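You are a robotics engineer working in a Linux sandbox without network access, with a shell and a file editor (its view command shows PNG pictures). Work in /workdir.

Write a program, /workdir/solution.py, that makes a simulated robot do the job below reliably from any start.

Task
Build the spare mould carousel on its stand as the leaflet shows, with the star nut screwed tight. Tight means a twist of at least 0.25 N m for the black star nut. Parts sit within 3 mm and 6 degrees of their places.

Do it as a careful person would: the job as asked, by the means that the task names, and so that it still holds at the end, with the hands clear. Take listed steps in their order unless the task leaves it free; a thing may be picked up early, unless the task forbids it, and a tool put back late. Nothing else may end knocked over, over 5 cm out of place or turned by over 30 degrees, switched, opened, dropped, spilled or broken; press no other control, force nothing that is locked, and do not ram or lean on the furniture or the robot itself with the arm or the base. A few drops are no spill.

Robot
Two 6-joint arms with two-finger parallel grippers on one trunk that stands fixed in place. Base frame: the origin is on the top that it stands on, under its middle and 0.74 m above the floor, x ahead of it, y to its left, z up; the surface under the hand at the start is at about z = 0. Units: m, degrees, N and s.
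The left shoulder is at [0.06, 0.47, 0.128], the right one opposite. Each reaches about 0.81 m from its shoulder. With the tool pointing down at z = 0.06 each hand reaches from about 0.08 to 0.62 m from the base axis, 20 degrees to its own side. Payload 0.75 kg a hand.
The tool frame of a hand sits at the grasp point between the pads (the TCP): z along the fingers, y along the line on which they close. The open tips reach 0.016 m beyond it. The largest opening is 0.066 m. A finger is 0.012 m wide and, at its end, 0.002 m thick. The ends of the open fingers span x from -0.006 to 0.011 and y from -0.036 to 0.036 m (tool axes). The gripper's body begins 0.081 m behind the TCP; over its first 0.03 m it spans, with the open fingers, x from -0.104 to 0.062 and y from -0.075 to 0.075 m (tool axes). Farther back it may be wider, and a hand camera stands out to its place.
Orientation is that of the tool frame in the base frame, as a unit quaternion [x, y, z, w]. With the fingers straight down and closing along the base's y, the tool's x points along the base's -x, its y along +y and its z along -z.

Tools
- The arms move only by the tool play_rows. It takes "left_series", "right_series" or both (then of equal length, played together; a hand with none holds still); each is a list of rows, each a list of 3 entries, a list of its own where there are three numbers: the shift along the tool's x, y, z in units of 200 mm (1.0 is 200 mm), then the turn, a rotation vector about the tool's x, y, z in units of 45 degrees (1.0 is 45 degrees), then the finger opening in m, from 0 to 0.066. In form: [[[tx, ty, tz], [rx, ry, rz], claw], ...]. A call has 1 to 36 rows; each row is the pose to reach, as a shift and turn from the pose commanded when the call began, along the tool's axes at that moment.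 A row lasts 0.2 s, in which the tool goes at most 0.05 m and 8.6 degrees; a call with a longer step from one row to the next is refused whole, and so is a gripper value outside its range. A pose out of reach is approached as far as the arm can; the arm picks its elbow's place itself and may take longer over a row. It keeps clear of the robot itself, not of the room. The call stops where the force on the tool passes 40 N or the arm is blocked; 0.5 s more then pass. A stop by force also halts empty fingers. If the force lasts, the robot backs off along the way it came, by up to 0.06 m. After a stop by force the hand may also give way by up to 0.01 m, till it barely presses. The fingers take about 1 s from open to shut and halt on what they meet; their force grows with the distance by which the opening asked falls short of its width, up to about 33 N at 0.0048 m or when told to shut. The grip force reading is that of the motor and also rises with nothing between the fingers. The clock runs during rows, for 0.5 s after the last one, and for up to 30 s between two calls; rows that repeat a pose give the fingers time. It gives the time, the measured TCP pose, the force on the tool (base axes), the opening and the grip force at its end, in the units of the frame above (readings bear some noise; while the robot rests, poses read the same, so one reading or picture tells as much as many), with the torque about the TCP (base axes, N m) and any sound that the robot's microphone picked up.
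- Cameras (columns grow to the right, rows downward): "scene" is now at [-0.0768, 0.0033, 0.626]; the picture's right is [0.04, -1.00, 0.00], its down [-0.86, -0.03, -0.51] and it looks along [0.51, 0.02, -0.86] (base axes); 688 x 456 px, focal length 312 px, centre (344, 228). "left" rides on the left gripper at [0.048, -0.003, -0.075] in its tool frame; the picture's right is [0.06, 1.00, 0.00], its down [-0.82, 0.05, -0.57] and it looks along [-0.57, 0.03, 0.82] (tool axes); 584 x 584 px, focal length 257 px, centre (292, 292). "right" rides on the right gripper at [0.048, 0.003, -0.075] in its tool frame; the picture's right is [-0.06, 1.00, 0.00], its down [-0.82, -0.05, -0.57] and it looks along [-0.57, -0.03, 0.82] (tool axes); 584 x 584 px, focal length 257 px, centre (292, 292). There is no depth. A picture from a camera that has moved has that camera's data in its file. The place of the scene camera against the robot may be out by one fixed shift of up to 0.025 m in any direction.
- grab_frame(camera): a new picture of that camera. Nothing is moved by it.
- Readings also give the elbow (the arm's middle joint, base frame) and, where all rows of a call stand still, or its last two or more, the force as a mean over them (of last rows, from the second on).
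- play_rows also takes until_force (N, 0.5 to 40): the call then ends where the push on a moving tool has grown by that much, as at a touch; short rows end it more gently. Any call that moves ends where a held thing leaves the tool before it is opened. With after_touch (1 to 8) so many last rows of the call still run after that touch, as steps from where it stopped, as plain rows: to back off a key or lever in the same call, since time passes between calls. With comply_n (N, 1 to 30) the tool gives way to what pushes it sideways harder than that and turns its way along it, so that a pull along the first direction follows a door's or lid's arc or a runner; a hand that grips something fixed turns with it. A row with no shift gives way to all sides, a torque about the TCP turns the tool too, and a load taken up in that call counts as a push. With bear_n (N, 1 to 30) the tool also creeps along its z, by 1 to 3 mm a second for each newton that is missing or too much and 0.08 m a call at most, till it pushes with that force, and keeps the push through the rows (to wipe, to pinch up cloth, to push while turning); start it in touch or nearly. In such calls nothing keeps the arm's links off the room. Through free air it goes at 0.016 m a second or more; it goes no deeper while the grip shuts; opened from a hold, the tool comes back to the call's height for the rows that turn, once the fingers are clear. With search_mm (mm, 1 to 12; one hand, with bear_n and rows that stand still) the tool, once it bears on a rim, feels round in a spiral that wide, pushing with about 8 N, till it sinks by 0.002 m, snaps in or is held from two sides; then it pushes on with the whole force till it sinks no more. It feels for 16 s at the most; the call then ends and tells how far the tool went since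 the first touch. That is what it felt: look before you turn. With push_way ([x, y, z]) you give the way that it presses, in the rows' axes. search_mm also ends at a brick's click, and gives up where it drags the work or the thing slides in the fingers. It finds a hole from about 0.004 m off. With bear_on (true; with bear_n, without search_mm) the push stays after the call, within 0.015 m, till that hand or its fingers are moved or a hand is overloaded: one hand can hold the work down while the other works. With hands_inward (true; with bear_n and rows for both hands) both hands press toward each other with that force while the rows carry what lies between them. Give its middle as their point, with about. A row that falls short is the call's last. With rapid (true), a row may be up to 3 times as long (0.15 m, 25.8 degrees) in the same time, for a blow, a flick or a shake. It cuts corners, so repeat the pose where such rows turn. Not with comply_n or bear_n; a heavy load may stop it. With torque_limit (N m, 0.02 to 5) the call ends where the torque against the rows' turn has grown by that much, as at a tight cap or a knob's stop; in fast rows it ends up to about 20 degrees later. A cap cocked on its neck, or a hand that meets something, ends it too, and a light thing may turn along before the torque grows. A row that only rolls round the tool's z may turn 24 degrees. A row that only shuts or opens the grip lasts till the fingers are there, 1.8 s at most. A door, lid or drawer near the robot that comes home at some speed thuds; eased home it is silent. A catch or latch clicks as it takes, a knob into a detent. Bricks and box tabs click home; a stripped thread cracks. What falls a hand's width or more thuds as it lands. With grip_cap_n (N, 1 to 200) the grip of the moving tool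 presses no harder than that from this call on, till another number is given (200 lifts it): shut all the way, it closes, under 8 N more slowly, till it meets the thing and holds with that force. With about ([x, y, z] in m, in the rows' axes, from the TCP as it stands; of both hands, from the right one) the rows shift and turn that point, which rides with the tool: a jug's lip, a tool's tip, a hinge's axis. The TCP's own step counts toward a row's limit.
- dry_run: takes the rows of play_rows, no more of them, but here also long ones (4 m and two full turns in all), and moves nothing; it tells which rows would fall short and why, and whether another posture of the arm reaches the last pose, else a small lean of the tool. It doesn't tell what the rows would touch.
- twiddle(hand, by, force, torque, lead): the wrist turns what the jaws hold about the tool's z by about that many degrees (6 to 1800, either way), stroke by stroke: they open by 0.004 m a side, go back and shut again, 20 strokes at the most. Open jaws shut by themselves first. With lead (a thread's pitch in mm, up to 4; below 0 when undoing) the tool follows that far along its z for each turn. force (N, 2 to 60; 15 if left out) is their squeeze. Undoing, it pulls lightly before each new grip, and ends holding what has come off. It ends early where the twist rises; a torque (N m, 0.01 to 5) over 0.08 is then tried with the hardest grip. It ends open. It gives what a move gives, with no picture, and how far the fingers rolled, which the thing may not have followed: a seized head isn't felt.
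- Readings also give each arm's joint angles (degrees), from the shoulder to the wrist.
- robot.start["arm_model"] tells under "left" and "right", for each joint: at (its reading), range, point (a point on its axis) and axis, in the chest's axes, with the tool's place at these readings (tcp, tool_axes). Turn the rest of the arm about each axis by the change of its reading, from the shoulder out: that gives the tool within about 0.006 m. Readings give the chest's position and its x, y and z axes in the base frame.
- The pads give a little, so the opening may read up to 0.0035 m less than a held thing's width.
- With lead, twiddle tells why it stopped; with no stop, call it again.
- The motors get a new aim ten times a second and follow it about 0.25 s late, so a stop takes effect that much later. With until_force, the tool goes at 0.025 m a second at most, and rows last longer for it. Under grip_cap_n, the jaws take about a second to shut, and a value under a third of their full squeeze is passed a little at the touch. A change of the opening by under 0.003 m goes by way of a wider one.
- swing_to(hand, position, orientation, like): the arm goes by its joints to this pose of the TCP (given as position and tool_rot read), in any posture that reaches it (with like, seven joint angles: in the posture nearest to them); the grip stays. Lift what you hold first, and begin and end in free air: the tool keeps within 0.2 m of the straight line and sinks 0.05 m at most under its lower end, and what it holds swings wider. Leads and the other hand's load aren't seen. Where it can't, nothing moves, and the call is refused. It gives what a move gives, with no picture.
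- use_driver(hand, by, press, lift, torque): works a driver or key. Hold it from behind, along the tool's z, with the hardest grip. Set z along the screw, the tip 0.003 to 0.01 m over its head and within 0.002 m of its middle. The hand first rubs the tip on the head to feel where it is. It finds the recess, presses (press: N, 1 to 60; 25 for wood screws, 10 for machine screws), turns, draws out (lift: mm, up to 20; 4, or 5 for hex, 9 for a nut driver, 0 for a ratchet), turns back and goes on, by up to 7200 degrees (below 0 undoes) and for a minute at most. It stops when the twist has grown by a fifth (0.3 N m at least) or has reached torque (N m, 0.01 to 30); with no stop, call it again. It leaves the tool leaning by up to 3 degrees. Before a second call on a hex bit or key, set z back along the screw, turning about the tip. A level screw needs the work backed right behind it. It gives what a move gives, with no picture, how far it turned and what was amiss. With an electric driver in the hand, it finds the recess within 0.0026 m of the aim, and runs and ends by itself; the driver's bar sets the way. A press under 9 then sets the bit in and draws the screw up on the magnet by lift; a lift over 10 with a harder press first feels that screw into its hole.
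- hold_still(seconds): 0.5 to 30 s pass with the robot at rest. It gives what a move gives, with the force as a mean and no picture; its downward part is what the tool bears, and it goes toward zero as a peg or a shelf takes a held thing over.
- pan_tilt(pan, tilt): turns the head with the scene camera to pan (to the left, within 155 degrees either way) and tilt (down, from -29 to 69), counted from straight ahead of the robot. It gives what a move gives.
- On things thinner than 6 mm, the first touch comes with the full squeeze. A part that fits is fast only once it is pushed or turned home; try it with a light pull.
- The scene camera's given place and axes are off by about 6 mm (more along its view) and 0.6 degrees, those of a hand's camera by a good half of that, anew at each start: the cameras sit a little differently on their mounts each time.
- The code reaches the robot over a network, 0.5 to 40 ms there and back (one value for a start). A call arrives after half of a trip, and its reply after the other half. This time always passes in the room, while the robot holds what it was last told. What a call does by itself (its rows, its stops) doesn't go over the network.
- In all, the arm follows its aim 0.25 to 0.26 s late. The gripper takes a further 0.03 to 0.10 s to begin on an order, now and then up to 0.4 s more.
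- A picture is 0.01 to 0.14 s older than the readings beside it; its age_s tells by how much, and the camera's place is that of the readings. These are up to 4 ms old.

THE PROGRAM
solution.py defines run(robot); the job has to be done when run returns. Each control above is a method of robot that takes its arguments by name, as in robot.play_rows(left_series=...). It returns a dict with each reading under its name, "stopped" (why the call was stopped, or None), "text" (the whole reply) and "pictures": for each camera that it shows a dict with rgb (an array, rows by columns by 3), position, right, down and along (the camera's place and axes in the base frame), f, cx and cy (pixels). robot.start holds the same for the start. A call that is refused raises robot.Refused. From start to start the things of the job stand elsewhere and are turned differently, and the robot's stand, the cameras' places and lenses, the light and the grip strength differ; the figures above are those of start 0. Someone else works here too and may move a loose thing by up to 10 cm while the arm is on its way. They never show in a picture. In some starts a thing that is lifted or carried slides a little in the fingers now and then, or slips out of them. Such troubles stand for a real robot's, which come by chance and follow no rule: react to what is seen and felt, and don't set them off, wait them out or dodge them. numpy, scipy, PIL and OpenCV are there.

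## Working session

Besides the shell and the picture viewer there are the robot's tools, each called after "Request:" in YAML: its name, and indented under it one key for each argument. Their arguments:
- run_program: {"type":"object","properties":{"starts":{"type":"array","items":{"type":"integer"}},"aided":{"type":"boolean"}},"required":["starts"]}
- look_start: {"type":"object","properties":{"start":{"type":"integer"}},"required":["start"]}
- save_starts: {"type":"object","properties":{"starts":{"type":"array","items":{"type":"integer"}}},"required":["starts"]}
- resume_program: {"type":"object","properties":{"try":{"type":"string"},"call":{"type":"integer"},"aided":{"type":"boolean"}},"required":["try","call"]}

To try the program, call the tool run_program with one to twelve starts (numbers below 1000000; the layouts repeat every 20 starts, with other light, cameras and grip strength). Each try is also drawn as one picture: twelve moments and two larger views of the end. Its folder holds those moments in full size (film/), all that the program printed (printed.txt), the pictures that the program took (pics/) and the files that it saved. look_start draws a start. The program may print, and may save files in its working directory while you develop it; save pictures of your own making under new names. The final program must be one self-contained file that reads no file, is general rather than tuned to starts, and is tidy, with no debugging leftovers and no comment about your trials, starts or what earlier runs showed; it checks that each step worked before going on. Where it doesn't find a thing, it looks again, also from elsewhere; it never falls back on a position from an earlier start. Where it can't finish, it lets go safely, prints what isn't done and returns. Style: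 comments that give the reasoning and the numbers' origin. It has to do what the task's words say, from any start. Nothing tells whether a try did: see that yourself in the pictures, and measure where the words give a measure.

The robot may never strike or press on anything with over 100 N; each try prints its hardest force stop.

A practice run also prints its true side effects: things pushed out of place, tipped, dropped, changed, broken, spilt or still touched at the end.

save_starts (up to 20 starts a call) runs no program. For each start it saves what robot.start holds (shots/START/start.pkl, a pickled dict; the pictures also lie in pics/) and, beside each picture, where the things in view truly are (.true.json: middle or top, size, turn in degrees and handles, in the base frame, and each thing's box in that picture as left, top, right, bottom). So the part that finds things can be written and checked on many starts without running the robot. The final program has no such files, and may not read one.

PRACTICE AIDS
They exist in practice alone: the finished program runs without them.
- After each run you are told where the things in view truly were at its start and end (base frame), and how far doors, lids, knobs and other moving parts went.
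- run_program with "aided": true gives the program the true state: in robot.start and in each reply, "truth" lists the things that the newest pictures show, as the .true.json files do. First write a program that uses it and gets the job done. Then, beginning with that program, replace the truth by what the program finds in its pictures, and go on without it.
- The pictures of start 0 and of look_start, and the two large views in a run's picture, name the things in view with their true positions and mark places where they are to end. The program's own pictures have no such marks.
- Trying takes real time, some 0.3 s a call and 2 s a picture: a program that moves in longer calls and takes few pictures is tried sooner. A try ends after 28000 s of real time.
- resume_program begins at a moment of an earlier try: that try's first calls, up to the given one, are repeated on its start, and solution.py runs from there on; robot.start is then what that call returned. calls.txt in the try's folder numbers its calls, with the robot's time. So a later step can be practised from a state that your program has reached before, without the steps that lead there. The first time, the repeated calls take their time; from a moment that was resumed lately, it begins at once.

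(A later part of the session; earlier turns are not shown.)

```bash
cd /workdir && wc -l src/*.py && cat src/a_head.py src/b_shapes.py
```

```text
   115 src/a_head.py
   170 src/b_shapes.py
   307 src/c_view.py
   221 src/d_arm.py
   393 src/e_world.py
   191 src/f_plan.py
   633 src/g_job.py
  2030 total
"""Build the mould carousel on its stand, in the order of the leaflet.

    thrust ring on the post -> index plate on the post, one small hole on the red pin -> five cup moulds in the
    plate -> five ejectors in the cups, stem down -> clamp bell on the post -> star nut, screwed tight

The arms are soft and their readings are off by millimetres and degrees, so the work is led by the hand cameras:
  * Every part is a body of revolution of known size. Its outline is fitted to the edges in a picture.
  * The same sightings calibrate the arms' joints and the cameras' mounts.
  * Grasps and ways are searched for reach and clearance among the parts and whatever else stands on the bench.
  * Each part is measured again in the fingers before it is set, and looked at after it is let go.

Units are m, degrees and N, unless a name or a comment says mm. Poses are 4 x 4 matrices in the robot's base frame.
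"""
import cv2
import numpy as np
from scipy import ndimage, sparse
from scipy.spatial.transform import Rotation

MM = 1e-3
UP = np.array([0.0, 0.0, 1.0])


class Trouble(Exception):
    """A step did not work out; the caller may try it another way."""


# ---------------------------------------------------------------------------------------------------------------------
# Poses
# ---------------------------------------------------------------------------------------------------------------------

def pose(rot=None, at=None):
    """A pose, or a stack of poses, from rotation matrices and places."""
    rot = np.eye(3) if rot is None else np.asarray(rot, float)
    at = np.zeros(3) if at is None else np.asarray(at, float)
    out = np.zeros(np.broadcast_shapes(rot.shape[:-2], at.shape[:-1]) + (4, 4))
    out[..., :3, :3], out[..., :3, 3], out[..., 3, 3] = rot, at, 1
    return out


def shift(x=0.0, y=0.0, z=0.0):
    return pose(at=np.stack(np.broadcast_arrays(x, y, z), -1))


def turn(axis, degrees):
    """The turn about 'x', 'y' or 'z' as a pose, or a stack of them."""
    a = np.radians(degrees)
    k = 'xyz'.index(axis)
    i, j = (k + 1) % 3, (k + 2) % 3
    out = np.zeros(np.shape(a) + (4, 4))
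    out[..., k, k] = out[..., 3, 3] = 1
    out[..., i, i] = out[..., j, j] = np.cos(a)
    out[..., j, i], out[..., i, j] = np.sin(a), -np.sin(a)
    return out


def inverse(T):
    back = np.swapaxes(T[..., :3, :3], -1, -2)
    return pose(back, -(back @ T[..., :3, 3:])[..., 0])


def pointing(yaw=0.0, pitch=0.0):
    """The tool's turn with the fingers down, tipped by pitch towards the heading yaw; its camera looks that way too."""
    return turn('z', yaw) @ turn('y', 180 - np.asarray(pitch))


def carry(T, points):
    """The points (n x 3) as a pose, or each of a stack of poses, places them."""
    return points @ np.swapaxes(T[..., :3, :3], -1, -2) + T[..., None, :3, 3]


def nudge(step):
    """The pose of a small step: a rotation vector (radians), then a shift."""
    return pose(Rotation.from_rotvec(step[..., :3]).as_matrix(), step[..., 3:])


def step_of(T):
    return np.concatenate([Rotation.from_matrix(T[..., :3, :3]).as_rotvec(), T[..., :3, 3]], -1)


def length(v):
    return np.linalg.norm(v, axis=-1)


def angle(a, b):
    return np.degrees(np.arctan2(length(np.cross(a, b)), np.sum(a * b, -1)))


def heading(v):
    return np.degrees(np.arctan2(v[..., 1], v[..., 0]))


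def wrap(degrees, period=360):
    return (degrees + period / 2) % period - period / 2


def circle(radius, count, z=0.0, first=0.0):
    a = np.radians(first + 360 * np.arange(count) / count)
    return np.stack([radius * np.cos(a), radius * np.sin(a), np.full(count, z)], 1)


def lattice(*axes):
    return np.stack(np.meshgrid(*axes, indexing='ij'), -1).reshape(-1, len(axes))


def span(reach, step):
    """Even steps from -reach to reach, with 0 among them."""
    n = int(round(reach / step))
    return np.arange(-n, n + 1) * step


def aligned(T, axis):
    """The pose turned the shortest way till its z lies along the axis."""
    across = np.cross(T[:3, 2], axis)
    rot = Rotation.from_rotvec(across / max(length(across), 1e-12) * np.radians(angle(T[:3, 2], axis)))
    return pose(rot.as_matrix() @ T[:3, :3], T[:3, 3])


# ---------------------------------------------------------------------------------------------------------------------
# The shapes of the things. Their sizes (mm) were measured by fitting these models to close pictures from many sides.
# ---------------------------------------------------------------------------------------------------------------------

class Shape:
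    """A thing made of tubes along its z, with z = 0 at the end that faces down in the finished carousel.

    tubes: (colour, inner radius, outer radius, bottom, top[, x, y])   its matter
    rims:  (radius, z[, x, y])                                         circles that show as edges
    walls: (radius, bottom, top[, x, y])                               cylinders whose sides show as edges
    holes: (radius, x, y)                                              holes through all the tubes
    mark:  (colour, radius, x, y, z)                                   a patch of colour by which it is found
    rests: the ways in which it may lie on the bench, each as a stack of poses all round
    period: the turn after which it looks the same, 0 for a round thing
    shade: how far edges of brightness count beside edges of colour; highlights make false ones on polished metal
    """

    def __init__(self, name, tubes, rims, mark, walls=(), holes=(), rests=(), upright=True, period=0, shade=1.0):
        def table(rows, width):
            return np.array([tuple(r) + (0,) * (width - len(r)) for r in rows], float).reshape(-1, width) * MM

        self.name, self.period, self.shade = name, period, shade
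        self.mark = mark[0], mark[1] * MM, np.array(mark[2:]) * MM
        self.rests = [turn('z', np.arange(0, period or 1, 6))] * upright + list(rests)
        self.tubes = table([t[1:] for t in tubes], 6)
        self.rims, self.walls, self.holes = table(rims, 4), table(walls, 5), table(holes, 3)
        self.height = self.tubes[:, 3].max()
        self.radius = (self.tubes[:, 1] + length(self.tubes[:, 4:])).max()
        self.middle = np.array([0, 0, self.height / 2])
        self.reach = np.hypot(self.radius, self.height / 2)
        skin, colours = [], []
        for (colour, *_), (inner, outer, low, high, x, y) in zip(tubes, self.tubes):
            rings = [(inner + (outer - inner) * k, z) for k in (0.3, 0.7) for z in (low, high)]
            rings += [(outer, z) for z in np.linspace(low, high, int((high - low) / 0.01) + 3)[1:-1]]
            points = np.vstack([circle(r, 6 + int(r / 0.003), z) + [x, y, 0] for r, z in rings])
            points = points[(self.distance(points) > -0.3 * MM) & ~self.in_hole(points, -2 * MM)]
            skin.append(points)
            colours += [colour] * len(points)
        self.skin, self.colours = np.vstack(skin), np.array(colours)
        self.hull = np.vstack([circle(r, 8 + int(r / 0.002), z) + [x, y, 0] for _, r, low, high, x, y in self.tubes
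                               for z in np.linspace(low, high, int((high - low) / 0.012) + 2)])
        self.blocks = np.array([np.vstack([circle(r, 20, z) + [x, y, 0] for z in (low, high)])
                                for _, r, low, high, x, y in self.tubes])

    def in_hole(self, points, margin=0.0):
        return (length(points[:, None, :2] - self.holes[:, 1:]) < self.holes[:, 0] - margin).any(1)

    def distance(self, points):
        """From each point to the thing, below 0 inside it."""
        out = np.inf
        for inner, outer, low, high, x, y in self.tubes:
            r = np.hypot(points[..., 0] - x, points[..., 1] - y)
            across = np.maximum(r - outer, inner - r) if inner else r - outer
            along = np.maximum(low - points[..., 2], points[..., 2] - high)
            out = np.minimum(out, np.hypot(np.maximum(across, 0), np.maximum(along, 0))
                             + np.minimum(np.maximum(across, along), 0))
        return out

    def hides(self, points, eye, margin=0.4 * MM):
        """Which points lie behind the thing, seen from the eye. The margin keeps its own edges in sight."""
        ray = eye - points
        rise = np.where(abs(ray[:, 2]) < 1e-9, 1e-9, ray[:, 2])
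        hidden = np.zeros(len(points), bool)
        for inner, outer, low, high, x, y in self.tubes:
            a, b = np.sort(np.clip([(low + margin - points[:, 2]) / rise, (high - margin - points[:, 2]) / rise], 0, 1), 0)
            foot, run = points[:, :2] - [x, y], ray[:, :2]
            nearest = np.clip(-(foot * run).sum(1) / ((run * run).sum(1) + 1e-12), a, b)
            ra, rb, rn = (length(foot + t[:, None] * run) for t in (a, b, nearest))
            hit = (b > a) & (rn < outer - margin) & (np.maximum(ra, rb) > inner + (margin if inner else 0))
            if len(self.holes):
                hit &= ~(self.in_hole(points + a[:, None] * ray, -margin) & self.in_hole(points + b[:, None] * ray, -margin))
            hidden |= hit
        return hidden

    def outline(self, eye, pitch):
        """Points on its edges, about a pitch apart, and the edges' directions there; hidden ones are among them."""
        points, ways = [], []
        for r, z, x, y in self.rims:
            ring = circle(1, int(np.clip(2 * np.pi * r / pitch, 10, 150)))
            points.append(ring * r + [x, y, z])
            ways.append(np.cross(UP, ring))
        for r, low, high, x, y in self.walls:
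            n = int(np.clip((high - low) / pitch, 2, 40))
            aside = np.arccos(min(1, r / max(np.hypot(eye[0] - x, eye[1] - y), 1e-9)))
            for a in np.arctan2(eye[1] - y, eye[0] - x) + np.array([aside, -aside]):
                points.append(lattice([x + r * np.cos(a)], [y + r * np.sin(a)], low + (high - low) * (np.arange(n) + 0.5) / n))
                ways.append(np.tile(UP, (n, 1)))
        return np.vstack(points), np.vstack(ways)


class Bar:
    """A box that stands on the bench. It answers to the same questions as a Shape."""
    period, shade = 180, 0.5

    def __init__(self, name, colour, size):
        self.name, self.rests = name, [turn('z', np.arange(0, 180, 4))]
        self.half = np.array(size) * MM / 2
        self.height, self.radius, self.middle = 2 * self.half[2], length(self.half[:2]), self.half * UP
        self.reach, self.mark = length(self.half), (colour, self.half[0], self.middle)
        self.skin = lattice(np.linspace(-0.95, 0.95, 24), [-0.6, 0.6], [1]) * self.half + self.middle
        self.colours = np.array([colour] * len(self.skin))
        self.hull = lattice(np.linspace(-1, 1, 24), [-1, 1], [-1, 1]) * self.half + self.middle
        self.blocks = np.array([self.hull[4 * k:4 * k + 8] for k in range(23)])

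    def distance(self, points):
        out = abs(points - self.middle) - self.half
        return length(np.maximum(out, 0)) + np.minimum(out.max(-1), 0)

    def hides(self, points, eye, margin=0.4 * MM):
        ray = eye - points
        ray = np.where(abs(ray) < 1e-9, 1e-9, ray)
        a, b = np.sort([(self.middle + s * (self.half - margin) - points) / ray for s in (-1, 1)], 0)
        return np.maximum(a.max(1), 0) < np.minimum(b.min(1), 1)

    def outline(self, eye, pitch):
        points, ways = [], []
        for k in range(3):
            n = int(np.clip(2 * self.half[k] / pitch, 3, 50))
            axes = [(2 * np.arange(n) + 1) / n - 1 if i == k else [-1, 1] for i in range(3)]
            points.append(lattice(*axes) * self.half + self.middle)
            ways.append(np.tile(np.eye(3)[k], (4 * n, 1)))
        return np.vstack(points), np.vstack(ways)


def lying(tilt, height, lift):
    """Resting poses all round: the axis leans by tilt, and its point at this height is lift (mm) over the bench."""
    return shift(z=lift * MM) @ turn('z', np.arange(0, 360, 15)) @ turn('y', tilt) @ shift(z=-height * MM)


def overturned(height):
    return shift(z=np.array([height * MM])) @ turn('y', 180)


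CUP_SEATS = circle(66.2, 5)[:, :2]            # the plate's large holes
PIN_SEATS = circle(85.4, 5, first=36)[:, :2]  # its small holes; the stand's pin is as far from the post, on its -x
PIN = tuple(PIN_SEATS[2])
LOBES = circle(15.35, 6)[:, :2]

STAND = Shape('stand',
              tubes=[('grey', 0, 61.5, 0, 11), ('grey', 0, 27.8, 11, 49.6), ('grey', 0, 8, 49.6, 117), ('', 0, 4.8, 117, 142),
                     ('red', 0, 6.9, 10, 57.2, *PIN), ('red', 0, 3.9, 57, 73, *PIN), ('', 0, 13, 0, 11, *PIN),
                     ('', 0, 13, 0, 11, -68, 0)],
              rims=[(62, 0), (62, 8.9), (27.9, 11.9), (25.8, 49.8), (8, 50.2), (8, 117), (4, 142), (6.9, 57.2, *PIN),
                    (6.9, 11.5, *PIN)],
              walls=[(27.9, 12, 49), (8, 50, 117), (4.8, 122, 141), (6.9, 12, 57, *PIN), (3.9, 57, 68, *PIN)],
              mark=('red', 9, *PIN, 40), period=360)
RING = Shape('thrust ring', tubes=[('brass', 8.4, 24.7, 0, 10)], rims=[(24.7, 10), (9.5, 10), (24.8, 0.3), (8.45, 1.3)],
             mark=('yellow', 25, 0, 0, 8), shade=0.5)
PLATE = Shape('index plate', tubes=[('grey', 8, 100, 0, 6.9), ('grey', 8, 20, 6.9, 37)],
              rims=[(99.9, 6.9), (18.05, 37), (8.3, 37), (20, 6.9)] + [(19.5, 6.9, *c) for c in CUP_SEATS]
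              + [(5.8, 6.9, *c) for c in PIN_SEATS],
              walls=[(20, 7, 36)], holes=[(19.5, *c) for c in CUP_SEATS] + [(5.8, *c) for c in PIN_SEATS],
              mark=('grey', 100, 0, 0, 7), period=72)
CUP = Shape('cup mould', tubes=[('cream', 4, 18, 0, 7), ('cream', 4, 33, 7.3, 12.5), ('cream', 4, 27.7, 12.5, 17),
                                ('cream', 23.1, 27.7, 17, 47)],
            rims=[(27.1, 47), (23.1, 47), (33, 12.5), (33, 7.5), (17.8, 17), (6.9, 17), (18, 0)],
            walls=[(28, 13, 46)], mark=('cream', 33, 0, 0, 24), rests=[overturned(47), lying(99, 23.5, 31)])
EJECTOR = Shape('ejector', tubes=[('steel', 0, 3.9, 0, 51), ('brass', 0, 16.2, 51, 60)],
                rims=[(15.9, 60), (16.2, 50.9)], walls=[(16.4, 52, 59), (3.9, 5, 51)], mark=('yellow', 14, 0, 0, 55.5),
                rests=[lying(76.3, 55.5, 16.8), lying(90, 55.5, 16.2), lying(17, 55.5, 53), overturned(60)],
                upright=False, shade=0.06)
BELL = Shape('clamp bell', tubes=[('blue', 21, 36.6, 0, 5.3), ('blue', 21, 27, 5.3, 38), ('blue', 8.4, 27, 38, 49.6)],
             rims=[(27, 49.6), (8.4, 49.6), (36.6, 5.3), (36.6, 0), (27, 5.3), (21, 0)], walls=[(27, 5.3, 49.6)],
             mark=('blue', 33, 0, 0, 25), rests=[overturned(49.6), lying(102, 25, 31.5)])
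NUT = Shape('star nut', tubes=[('brass', 6, 13, 0, 20), ('black', 13, 19.3, 3.5, 18.9)]
            + [('black', 0, 8.75, 3.5, 18.4, *c) for c in LOBES],
            rims=[(13, 20), (6.1, 18.9)] + [(8.75, 18.4, *c) for c in LOBES], mark=('yellow', 13, 0, 0, 20), period=60)
RACK = Bar('rack', 'wood', (272, 34, 44))
```

```bash
cd /workdir && cat src/f_plan.py
```

```text
# ---------------------------------------------------------------------------------------------------------------------
# Planning
# ---------------------------------------------------------------------------------------------------------------------

PAD = np.array([3, 0, 16.5]) * MM  # the middle of the fingertips in the tool frame
HOVER = 0.045                      # how far before a grasp the hand stops to look
PLAYS = (7 * MM, 3.5 * MM)         # the gap between each open finger and the part: as a rule, and in tight places


def gripper_balls():
    """The gripper as balls (x, y, z, radius): one finger, with y counted from its pad, and the body."""
    finger = []
    for z in np.array([15.5, 11, 5, -2, -10, -20, -32, -46, -62]) * MM:
        x0, x1, y0, y1 = (np.interp(-z, -FINGER[:, 0], column) for column in FINGER.T[1:])
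        r = (y1 - y0) / 2
        finger += [(x, y0 + r, z, r) for x in np.linspace(x0 + r, x1 - r, 3)]
    body = [(x, y, -95, 15) for x in (-9, 9) for y in np.linspace(-62, 62, 8)]    # the fingers' rail
    body += [(53, 0, -90, 16), (32, 0, -96, 14), (-28, 0, -95, 16), (-52, 0, -112, 18)]  # the hand camera, brackets
    body += [(x, y, z, 19) for x in (-80, -102) for y in (-9, 9) for z in (-118, -138)]  # the unused depth camera
    body += [(0, 0, z, 34) for z in (-130, -165, -200)]                           # the wrist
    return np.array(finger), np.array(body) * MM


FINGER_BALLS, BODY_BALLS = gripper_balls()
FOREARM_BALLS = np.array([(x, 0, 0, r) for x, r in ((50, 45), (100, 30), (140, 25), (180, 25), (220, 32), (260, 35))]) * MM


def gripper(opening):
    finger = FINGER_BALLS + [0, opening / 2, 0, 0]
    return np.vstack([finger, finger * [1, -1, 1, 1], BODY_BALLS])


def lowest(tools, opening):
    """The height of the gripper's lowest point."""
    balls = gripper(opening)
    return (carry(tools, balls[:, :3])[..., 2] - balls[:, 3]).min(-1)


class Grip:
    """A way to hold a part: across its axis at this height and width (mm), the fingertips a bite beyond the axis.

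    With a tilt the tool leans by that much from the axis; above 0 its camera is on the low side, where it sees most.
    With a roll of 90 degrees the jaws close along the axis. final: the part can be put into the carousel so.
    """

    def __init__(self, height, width, bite, tilt, cost=0.0, centre=PAD[0], roll=0, final=True):
        self.width, self.tilt, self.cost, self.final = width * MM, tilt, cost, final
        self.pose = shift(z=height * MM) @ pointing(0, tilt) @ turn('z', roll) @ shift(-centre, 0, bite * MM - PAD[2])


def grips(height, width, bite, tilts, best=15, cost=0.0, **more):
    return [Grip(height, width, bite, t, cost + min(((t - best) / 45) ** 2, 4), **more) for t in tilts]


UPRIGHT_TILTS = (-15, 0, 15, 30)
LYING_TILTS = (-45, 45, 60, 90, -90, 120, 135)
SIDE_TILTS = (77, 100, 128, -77, -100, -128)
# Where the bench allows, the bites are deep enough to still hold a part that has slid by 7 mm.
GRIPS = {
    RING: grips(6, 49.5, 3.5, (0, 12, 25), best=20),
    PLATE: grips(24, 40, 9, (0, 15, 25), best=5),
    CUP: grips(35, 56, 9, UPRIGHT_TILTS + LYING_TILTS) + grips(4, 36, 2, (180, 150, 135, -150), final=False),
    # By the head's rim; in tight places also by the stem, or by the head's faces, to bring it into the open.
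    EJECTOR: grips(55.5, 32.4, 11, (0, 20, 35, 45, 55, 65, 77, 90, 105, -55, -77), best=40)
    + grips(55.5, 32.4, 5, (20, 35, 45, 55, 65, 77, 90, 105, 120, -35, -45, -55, -77, -105), best=40, cost=1.5)
    + [g for height, bite in ((36, 8), (27, 6), (18, 4))
       for g in grips(height, 7.8, bite, SIDE_TILTS, best=90, cost=3.5 - bite / 6, final=False)]
    + [Grip(55.5, 9, -5.5, 90, 2, roll=roll, final=False) for roll in (90, -90)],
    BELL: grips(41, 54, 9, UPRIGHT_TILTS + LYING_TILTS, best=5) + grips(32, 54, 4, (120, 135), final=False),
    NUT: [Grip(11, 45, 6, 0, centre=0)] + grips(11, 45, 5, (20, 45, 90, 135, 180), cost=2, final=False),
}


class Seat:
    """Where a part is to go. It comes down its own axis, and the heights count from its final pose.

    entry: where it hangs clear of everything for a last look
    gates: where it meets a rim on which it may catch, highest first
    drop: where it is let go
    base: the thing that it goes on or in
    """

    def __init__(self, T, entry, gates=(), drop=0.0, base=None):
        self.T, self.entry, self.gates, self.drop, self.base = T, entry, gates, drop, base


def level(T):
    """A round thing's pose, turned about its axis till its y is level."""
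    across = np.cross(UP, T[:3, 2])
    if length(across) < 0.1:
        return T
    across /= length(across)
    return pose(np.stack([np.cross(across, T[:3, 2]), across, T[:3, 2]], 1), T[:3, 3])


class Planner:
    """Finds postures and ways among the things on the map, given as a list of (shape, pose), and the clutter."""

    def __init__(self, world, solids):
        self.world, self.solids = world, solids

    def distance(self, points, reach):
        """From each point to the nearest obstacle but the bench; exact up to the reach."""
        flat = points.reshape(-1, 3)
        out = self.world.clutter.distance(flat) - 2 * MM
        for shape, T in self.solids:
            offset = flat - carry(T, shape.middle[None])
            near = np.flatnonzero(np.einsum('ij,ij->i', offset, offset) < (shape.reach + reach) ** 2)
            out[near] = np.minimum(out[near], shape.distance(carry(inverse(T), flat[near])))
        return out.reshape(points.shape[:-1])

    def room(self, arm, tools, opening):
        """The room of gripper and forearm at each pose: 0 where they may touch something, 1 and more with plenty."""
        balls = gripper(opening)
        centres = carry(tools, balls[:, :3])
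        # The fingertips are placed to a millimetre; farther back, errors of the map and of the tilt add up.
        least, plenty = (np.interp(-balls[:, 2], [0, 0.08], ends) * MM for ends in ([0.5, 3], [8, 22]))
        gaps = np.minimum(self.distance(centres, 0.06), centres[..., 2] + np.where(balls[:, 2] > 0, 6 * MM, 0)) - balls[:, 3]
        forearm = carry(arm.links(np.nan_to_num(arm.backward(tools)))[1], FOREARM_BALLS[:, :3])
        beside = (self.distance(forearm, 0.08) - FOREARM_BALLS[:, 3] - 5 * MM) / (25 * MM)
        return np.where(lowest(tools, opening) > 0, np.minimum(((gaps - least) / plenty).min(-1), beside.min(-1)), -1)

    def costs(self, arm, tools, opening):
        """The cost of each short way, given as poses of the tool along the last axis but two."""
        out = np.full(tools.shape[:-3], np.inf)
        chosen = tools[..., 0, 2, 2] < -0.35  # the fingers point at least 20 degrees down
        q = arm.backward(tools[chosen])
        steady = abs(np.diff(q, axis=-2)).max((-1, -2)) < 40
        out[chosen] = np.where(steady, arm.strain(q).max(-1), np.inf)
        chosen = np.isfinite(out)
        if chosen.any():
            room = np.minimum(self.room(arm, tools[chosen], opening).min(-1), 1)
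            out[chosen] += np.where(room > 0, 4 * (1 - room) ** 2, np.inf)
        return out

    @staticmethod
    def turns(shape):
        """The turns about a part's axis at which it may be gripped. The nut's hollows take the pads."""
        return turn('z', {PLATE: np.arange(0, 360, 6), NUT: np.arange(0, 360, 60)}.get(shape, np.arange(0, 360, 15)))

    def picks(self, arm, shape, poses, grip, play=PLAYS[0]):
        """The tool's poses and their costs for gripping a part at each of these poses from each side."""
        tools = poses[:, None] @ self.turns(shape) @ grip.pose
        ways = [tools @ shift(z=-back) for back in (0, HOVER / 3, HOVER)] + [shift(z=0.04) @ tools]
        costs = self.costs(arm, np.stack(ways, 2), min(OPEN, grip.width + 2 * play))
        return tools, costs + grip.cost + 0.5 * (tools[..., 2, 1] / 0.5) ** 2  # the jaws had best close level

    def places(self, arm, shape, seats, in_part, width, turns=None):
        """The same for setting it on each of these seats, turned each way, with the tool at this pose in its frame."""
        poses = np.array([shift(z=s.drop) @ s.T for s in seats])[:, None] @ (self.turns(shape) if turns is None else turns)
        heights = np.array([np.linspace(0, s.entry - s.drop, 4) for s in seats])
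        tools = poses @ in_part
        return tools, self.costs(arm, shift(z=heights[:, None]) @ tools[:, :, None], min(OPEN, width + 8 * MM))

    def way(self, arm, goal):
        """Joint angles from here to the goal, no higher than it takes to have room: a part may slip."""
        start, end = arm.read, arm.joints_for(goal)
        if not np.isfinite(end).all():
            raise Trouble('out of reach')

        def raised(q, height):
            T = arm.tool_at(q)
            inward = (arm.shoulder - T[:3, 3]) * [1, 1, 0]
            for share in (0, 0.05, 0.1, 0.2, 0.3):
                up = arm.joints_for(pose(at=share * inward + UP * max(height - T[2, 3], 0)) @ T)
                if np.isfinite(arm.strain(up)) and abs(up - q).max() < 70:
                    return up
            return q - [0, min(35, 110 * max(height - T[2, 3], 0)), 0, 0, 0, 0]  # leaning back always lifts

        best = (np.inf, None)
        for height in [0] + list(np.arange(min(arm.tool[2, 3], goal[2, 3]) + 0.02, 0.36, 0.025)):
            corners = [start, raised(start, height), raised(end, height), end]
            q = np.vstack([np.linspace(a, b, 2 + int(abs(b - a).max() / 2.5))[1:] for a, b in zip(corners, corners[1:])])
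            tools = arm.tool_at(q)
            room = self.room(arm, tools, arm.opening)
            if arm.part:
                hull = carry(tools @ arm.in_hand, arm.part.hull)
                room = np.minimum(room, np.minimum(self.distance(hull, 0.03), hull[..., 2]).min(1) / 0.02)
            # Near its ends a way cannot have more room than they have.
            tips = tools[:, :3, 3]
            wanted = np.minimum(1, np.minimum(*(room[k] - 0.15 + length(tips - tips[k]) / 0.12 for k in (0, -1))))
            lack = np.maximum(wanted - room, 0).max()
            if lack < best[0]:
                best = (lack, q, ((room < 0) & (room < wanted)).any())
            if lack == 0:
                break
        if best[2]:
            raise Trouble('no free way')
        return best[1]
```

```bash
cd /workdir && sed -n 1,330p src/g_job.py
```

```text
# ---------------------------------------------------------------------------------------------------------------------
# The job
# ---------------------------------------------------------------------------------------------------------------------

ORDER = (RING, PLATE, CUP, EJECTOR, BELL, NUT)
# Poses of the left hand (x, y, z, yaw, pitch), mirrored for the right one. All are higher than anything on the bench.
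PARKED = (0.27, 0.43, 0.3, 0, 0)  # out of the scene camera's sight of the parts and out of the other arm's way
LOOKOUTS = ((0.33, 0.14, 0.23, -50, 10), (0.45, 0.3, 0.22, 0, 0), (0.3, 0.34, 0.22, 20, -10), (0.16, 0.17, 0.22, -100, 0))


# The nut sinks 1.5 mm a turn. It runs with under 0.08 N m till it meets the bell; then the twist grows by 0.013 N m a
# degree. It is pulled to nearly twice the 0.25 N m asked for, since the torque is reckoned from the motors.
THREAD, SNUG, TIGHT = 1.5 * MM, 0.2, 0.48
ROLL = 165  # how far the last joint is turned either way; its stop is at about 175 degrees


def stance(arm, x, y, z, yaw, pitch):
    return shift(x, -arm.side * y, z) @ pointing(-arm.side * yaw, pitch)


def seats_on(shape, T, base):
    """The seats of a shape on what carries it: the plate for the cups, a cup for an ejector, else the stand."""
    if shape is CUP:  # its spigot is 7 mm long, as the plate is thick
        return [Seat(T @ shift(x * MM, y * MM), 0.02, [7 * MM], base=base) for x, y in CUP_SEATS]
    if shape is EJECTOR:
        # The fingers do not fit into the cup, so it slides down the last 38 mm, led by 13 mm of its stem in the hole.
        return [Seat(T @ shift(z=(17 - 51) * MM), 0.089, [51 * MM], 38 * MM, base)]
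    # Heights (mm) over the bench: of the seat, and of the part's foot where it meets the post's shoulder (118), the
    # pin (73), the cups' rims (107) or the thread (142). The bell's bore begins 38 mm over its foot.
    z, *gates = {RING: (50.2, 118), PLATE: (60.2, 118, 73), BELL: (73, 107, 118 - 38), NUT: (122.8, 142)}[shape]
    drop = 6 * MM if shape is NUT else 0.0  # the nut meets the thread 10 mm over its seat, so this presses it on lightly
    return [Seat(T @ shift(z=z * MM), STAND.height + (8 - z) * MM, [(g - z) * MM for g in gates], drop, base)]


class Plan:
    def __init__(self, cost, thing=None, arm=None, grip=None, tool=None, play=None, seats=None):
        self.cost, self.thing, self.arm, self.grip, self.tool, self.play, self.seats = cost, thing, arm, grip, tool, play, seats


class Job:
    def __init__(self, robot):
        self.robot = robot
        self.arms = [Arm(robot, 'left'), Arm(robot, 'right')]
        self.world = World(self.arms)
        self.out = None    # the arm that is over the bench
        self.failed = []   # the tool's poses of grasps that came to nothing
        self.missing = 0   # how many things the last search left unfound
        self.idle = 0      # how many steps have been taken since the carousel last grew
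        self.in_vain = 0   # how many searches in a row have found nothing
        self.surveyed = self.tight = False
        self.mats = {}     # the mat's colour in each camera
        for name, picture in robot.start['pictures'].items():
            view = View(picture)
            self.mats[name] = view.bench
            for arm in self.arms:
                if arm.name == name:
                    arm.bracket, _ = find_mount(view, arm)

    def say(self, *words):
        pass

    def noted(self, view, seen):
        pass

    def checkpoint(self, tag=''):
        pass

    # -- looking

    def picture(self, arm=None):
        name = arm.name if arm else 'scene'
        view = View(self.robot.grab_frame(camera=name)['pictures'][name], self.mats[name])
        if arm:
            view.hold(arm)
        return view

    def look(self, arm=None, wanted=None, thorough=False):
        """Take a picture, measure what the hand holds, and update the map. Returns the sightings of the map's things."""
        view = self.picture(arm)
        if arm and arm.part:
            self.measure_held(view, arm)
        seen = self.world.observe(view, wanted, thorough)
        if arm:
            arm.fix = view.tool @ inverse(arm.forward(arm.true(arm.read, arm.load)))
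        self.world.carve(view)
        self.noted(view, seen)
        view.fade()
        return seen

    def measure_held(self, view, arm):
        """The jaws fix a part across; it may still have slid along the pads or swung about them."""
        pads = view.tool @ pose(at=PAD - 0.006 * UP)
        part = inverse(pads) @ view.tool @ arm.in_hand
        others = self.world.solids()
        best = fit(view, arm.part, pads @ part, others, slack=(1.5, 2, 2, 1.5 * MM, MM, 1.5 * MM), about=pads)
        for swing, slide in ((5, 0.005), (45, 0.014)):
            if best and best.edges > 0.82:
                break
            shifts = lattice(span(slide, 0.001 + slide / 14), [0], span(slide, 0.001 + slide / 14)) @ pads[:3, :3].T
            slid = best_fit(view, arm.part, pads @ turn('y', span(swing, 5)) @ part, shifts, others,
                            slack=(2, 4, 4, 3 * MM, MM, 3 * MM), about=pads, reaches=(8, 5, 3, 2, 2))
            if slid and slid.edges > (best.edges + 0.06 if best else 0):  # a slide has to be borne out clearly
                best = slid
        self.say('held', best and (round(best.edges, 2), round(best.colours, 2), step_of(inverse(arm.in_hand) @ inverse(view.tool) @ best.T) * K))
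        arm.measured = best is not None and best.edges > 0.55  # in the fingers' shadow, colours tell little
        if arm.measured:
            arm.in_hand = inverse(view.tool) @ best.T
            view.held = [(arm.part, best.T)]

    def survey(self):
        """Map the bench and calibrate: first from the head, then from each hand."""
        for arm in self.arms:
            arm.follow(np.linspace(arm.read, arm.joints_for(stance(arm, *PARKED)), 30)[1:])
        self.robot.pan_tilt(pan=0, tilt=60)
        views = [self.picture()]
        self.noted(views[0], self.world.observe(views[0]))
        for arm in self.arms:
            for k, lookout in enumerate(LOOKOUTS):
                arm.follow(np.linspace(arm.read, arm.joints_for(stance(arm, *lookout)), 30)[1:])
                views.append(self.picture(arm))
                if k < 2 and self.world.things:
                    self.world.align(views[-1])
                self.noted(views[-1], self.world.observe(views[-1]))
            arm.follow(np.linspace(arm.read, arm.joints_for(stance(arm, *PARKED)), 30)[1:])
        for view in views:
            self.world.carve(view)
            view.fade()
        self.surveyed = True

    def overlook(self, point, height, away=0.0, thorough=False):
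        """Look at a point from this height, and from about this far away on the level, with the arm that does it best."""
        yaws, aways = lattice(np.arange(0, 360, 20), [0, 0.08, 0.16]).T
        # The camera looks 35 degrees off the fingers. 15 degrees off them, the point shows just clear of their tips.
        pitches = np.degrees(np.arctan2(aways, height - point[2])) - 15
        eyes = pose(at=point * [1, 1, 0] + height * UP) @ turn('z', yaws) @ shift(-aways)
        tools = eyes @ pointing(0, pitches) @ pose(at=-self.arms[0].mount[:3, 3])
        hidden = sum(shape.hides(carry(inverse(T), eyes[:, :3, 3]), carry(inverse(T), point[None])[0])
                     for shape, T in self.world.solids() if shape.distance(carry(inverse(T), point[None]))[0] > 0)
        costs = np.array([np.where(self.planner().room(arm, tools, OPEN) < 1, np.inf, arm.strain(arm.backward(tools)))
                          + 15 * abs(aways - away) + hidden + 0.3 * (arm is not self.out) for arm in self.arms])
        if np.isfinite(costs.min()):
            k, j = np.unravel_index(costs.argmin(), costs.shape)
            self.arms[k].claw = OPEN
            self.travel(self.arms[k], tools[j])
            self.look(self.arms[k], thorough=thorough)

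    def confirm(self):
        """Look down on all that is on the map but not for sure, and strike off what is not there."""
        for thing in list(self.world.things):
            if thing in self.world.things and not thing.sure:
                steep = any(angle(s.view.T[:3, 3] - thing.middle, UP) < 12 for s in thing.sightings)
                self.overlook(thing.middle, 0.26, 0.08 * steep)  # a look-alike gives itself away from another side
            if thing in self.world.things and not thing.sure:
                self.say('STRUCK OFF', thing.shape.name, thing.middle)
                self.world.things.remove(thing)

    def lost(self):
        return [shape for shape, count in World.KIT.items() for _ in range(count - len(self.world.all(shape)))]

    def search(self):
        """Look for what is not on the map: round the hand, in the carousel, from the head, then all over the bench."""
        self.say('SEARCH', [s.name for s in self.lost()])
        before, away = len(self.lost()), 0.16 * (self.in_vain % 2)  # a second search looks from the side

        def look_at(point):
            if self.lost():
                self.overlook(point * [1, 1, 0], 0.28, away, thorough=True)
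                self.confirm()

        if self.out:
            look_at(self.out.tool[:3, 3])
        if self.lost() and self.best(STAND):
            for shape in set(self.lost()) & set(ORDER):
                for seat in self.vacant(shape):
                    self.world.add(shape, seat.T, FITTED)  # a part that slips over its seat may well fall into it
            self.overlook(self.best(STAND).middle, 0.28)
            self.world.things = [t for t in self.world.things if t.sightings]
            look_at(self.best(STAND).middle)
        if self.lost():
            self.park()
            self.look()
            self.confirm()
        for point in lattice([0.15, 0.33, 0.5], [0, -0.2, 0.2, -0.4, 0.4], [0]):
            look_at(point)
        self.in_vain = self.in_vain + 1 if len(self.lost()) >= before else 0
        self.missing = len(self.lost())

    # -- moving

    def planner(self, *without):
        return Planner(self.world, self.world.solids(without))

    def park(self):
        if self.out:
            self.travel(self.out, stance(self.out, *PARKED))
            self.out = None

    def travel(self, arm, goal):
        if self.out is not arm:
            self.park()
        self.out = arm
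        arm.fix = pose()
        arm.follow(self.planner().way(arm, goal))

    def settle(self, arm, goal, point, tolerance, free=True):
        """Bring the tool to a pose till this point of it is there. Each move ends about 0.7 mm off, at random."""
        for _ in range(6):
            miss = (carry(arm.tool, point[None]) - carry(goal, point[None]))[0]
            if length(miss * [1, 1, 0.5]) < tolerance and length(step_of(inverse(goal) @ arm.tool)[:3]) < np.radians(1):
                break
            arm.follow(arm.line(arm.tool, goal), speed=0.06, learn=free)
            tolerance *= 1.1

    # -- what is where

    def best(self, shape):
        return max(self.world.all(shape), key=lambda t: sum(s.merit / s.range for s in t.sightings), default=None)

    def seats(self, shape):
        """The places of the parts of this shape in the carousel, as far as it stands."""
        bases = self.seated(PLATE) if shape is CUP else self.seated(CUP) if shape is EJECTOR else [self.best(STAND)]
        return [seat for base in bases if base for seat in seats_on(shape, base.T, base)]

    @staticmethod
    def sits(thing, seat):
        """Whether a part is at a seat. Once it is down, the fit holds it closer than the cameras can measure; one that
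        has caught on a rim is higher by 5 mm or leans by 8 degrees at least."""
        off = inverse(seat.T) @ thing.T
        x, y, z = (off @ shift(z=thing.shape.height))[:3, 3] - UP * thing.shape.height
        turned = thing.shape is PLATE and abs(wrap(heading(off[:3, 0]), 72)) > 3
        most = 15 * MM if thing.shape is NUT else 3 * MM  # the nut counts once it is on the thread
        return thing.fixed and np.hypot(x, y) < 0.02 or (np.hypot(x, y) < 4 * MM and -6 * MM < z < most
                                                         and angle(off[:3, 2], UP) < 5 and not turned)

    def seated(self, shape):
        seats = self.seats(shape)
        return [t for t in self.world.all(shape) if any(self.sits(t, s) for s in seats)]

    def vacant(self, shape):
        return [s for s in self.seats(shape) if not any(self.sits(t, s) for t in self.world.all(shape))]

    def loose(self, shape):
        seated = self.seated(shape)
        return [t for t in self.world.all(shape) if t not in seated]

    # -- plans

    def place_costs(self, arm, shape, seats, grip, planner):
        """For each side from which a part may be gripped, the least cost of setting it on one of the seats."""
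        count = len(planner.turns(shape))
        costs = planner.places(arm, shape, seats, grip.pose, grip.width, turn('z', np.arange(0, 360, 6 if shape is PLATE else 15)))[1].min(0)
        if shape is PLATE and seats[0].base:  # only five of its turns fit the pin
            return np.tile(costs.reshape(5, -1).min(0), 5)
        return np.full(count, costs.min())

    def picks(self, arm, thing, grip, play):
        """The best pose of the tool for each side, and its cost; what has failed before is tried last."""
        rest = thing.T if thing.shape.period else level(thing.T)
        tools, costs = (a[0] for a in self.planner(thing).picks(arm, thing.shape, rest[None], grip, play))
        for tool in self.failed:
            gap = step_of(inverse(tool) @ tools)
            costs += 3 * ((length(gap[:, 3:]) < 0.02) & (length(gap[:, :3]) < 0.6))
        return tools, costs + 1.5 * (play < PLAYS[0])

    def plan(self, things, seats):
        """The best way to take one of these things to one of these seats."""
        shape, best = things[0].shape, Plan(np.inf)
        for arm in self.arms:
            for grip in GRIPS[shape]:
                if not grip.final or grip.cost > best.cost:
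                    continue
                onward = self.place_costs(arm, shape, seats, grip, self.planner(*things[:len(things) == 1]))
                if grip.cost + onward.min() >= best.cost:
                    continue
                for thing in things:
                    for play in PLAYS:
                        tools, costs = self.picks(arm, thing, grip, play)
                        costs = costs + onward + 0.3 * (arm is not self.out) + 2 * (not thing.sure)
                        if costs.min() < best.cost:
                            best = Plan(costs.min(), thing, arm, grip, tools[costs.argmin()], play, seats)
        return best

    def stops(self, shape, near, without=(), rests=None):
        """Seats on open places of the bench, away from the carousel, in each way that the part may be laid."""
        points = lattice(np.arange(0.08, 0.56, 0.02), np.arange(-0.4, 0.41, 0.02), [0.02])
        points = points[length((points - self.best(STAND).middle)[:, :2]) > 0.19]
        room = self.planner(*without).distance(points, 0.1) - shape.reach
        merit = np.where(room > 0.012, np.minimum(room, 0.05) - 0.03 * length(points - near), -np.inf)
        if rests is None and shape is EJECTOR:
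            rests = shape.rests[0][::3]
        elif rests is None:
            rests = np.vstack([pose()[None]] + [r[::3] for r in shape.rests[1:] if len(r) > 1])
        stops = []
        for _ in range(10):
            if np.isfinite(merit.max()):
                spot = points[merit.argmax()]
                stops += [Seat(pose(at=(spot - carry(r, shape.middle[None])[0]) * [1, 1, 0]) @ r, 0.03, drop=0.5 * MM) for r in rests]
                merit[length(points - spot) < 0.09] = -np.inf
        if not stops:
            raise Trouble(f'there is no room for the {shape.name}')
        return stops

    def plan_move(self, thing, seats, future=()):
        """The best way to lay a part down elsewhere or otherwise, so that it can be taken to its seat from there."""
        shape = thing.shape
        stops = self.stops(shape, thing.middle, [thing])
        poses = np.array([s.T for s in stops])
        now, later = self.planner(thing), Planner(self.world, self.world.solids([thing]) + list(future))
        onward = 12 + 10 * (poses[:, 2, 2] < 0.9)  # if it cannot go on from there, upright is nearer to it than lying
        best = Plan(np.inf)
        for arm in self.arms:
            for grip in [g for g in GRIPS[shape] if g.final and (g.cost < 1 or shape is not EJECTOR)]:
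                final = self.place_costs(arm, shape, seats, grip, later).min()
                if np.isfinite(final):
                    onward = np.minimum(onward, final + later.picks(arm, shape, poses, grip)[1].min(1))
        for arm in self.arms:
            for grip in GRIPS[shape]:
                for play in PLAYS:
                    tools, costs = self.picks(arm, thing, grip, play)
                    if costs.min() + onward.min() < best.cost:
                        total = costs.min() + onward + now.places(arm, shape, stops, grip.pose, grip.width)[1].min(1)
                        total += length(poses[:, :3, 3] - thing.middle)
                        if total.min() < best.cost:
                            best = Plan(total.min(), thing, arm, grip, tools[costs.argmin()], play, [stops[total.argmin()]])
        return best

    # -- handling
```

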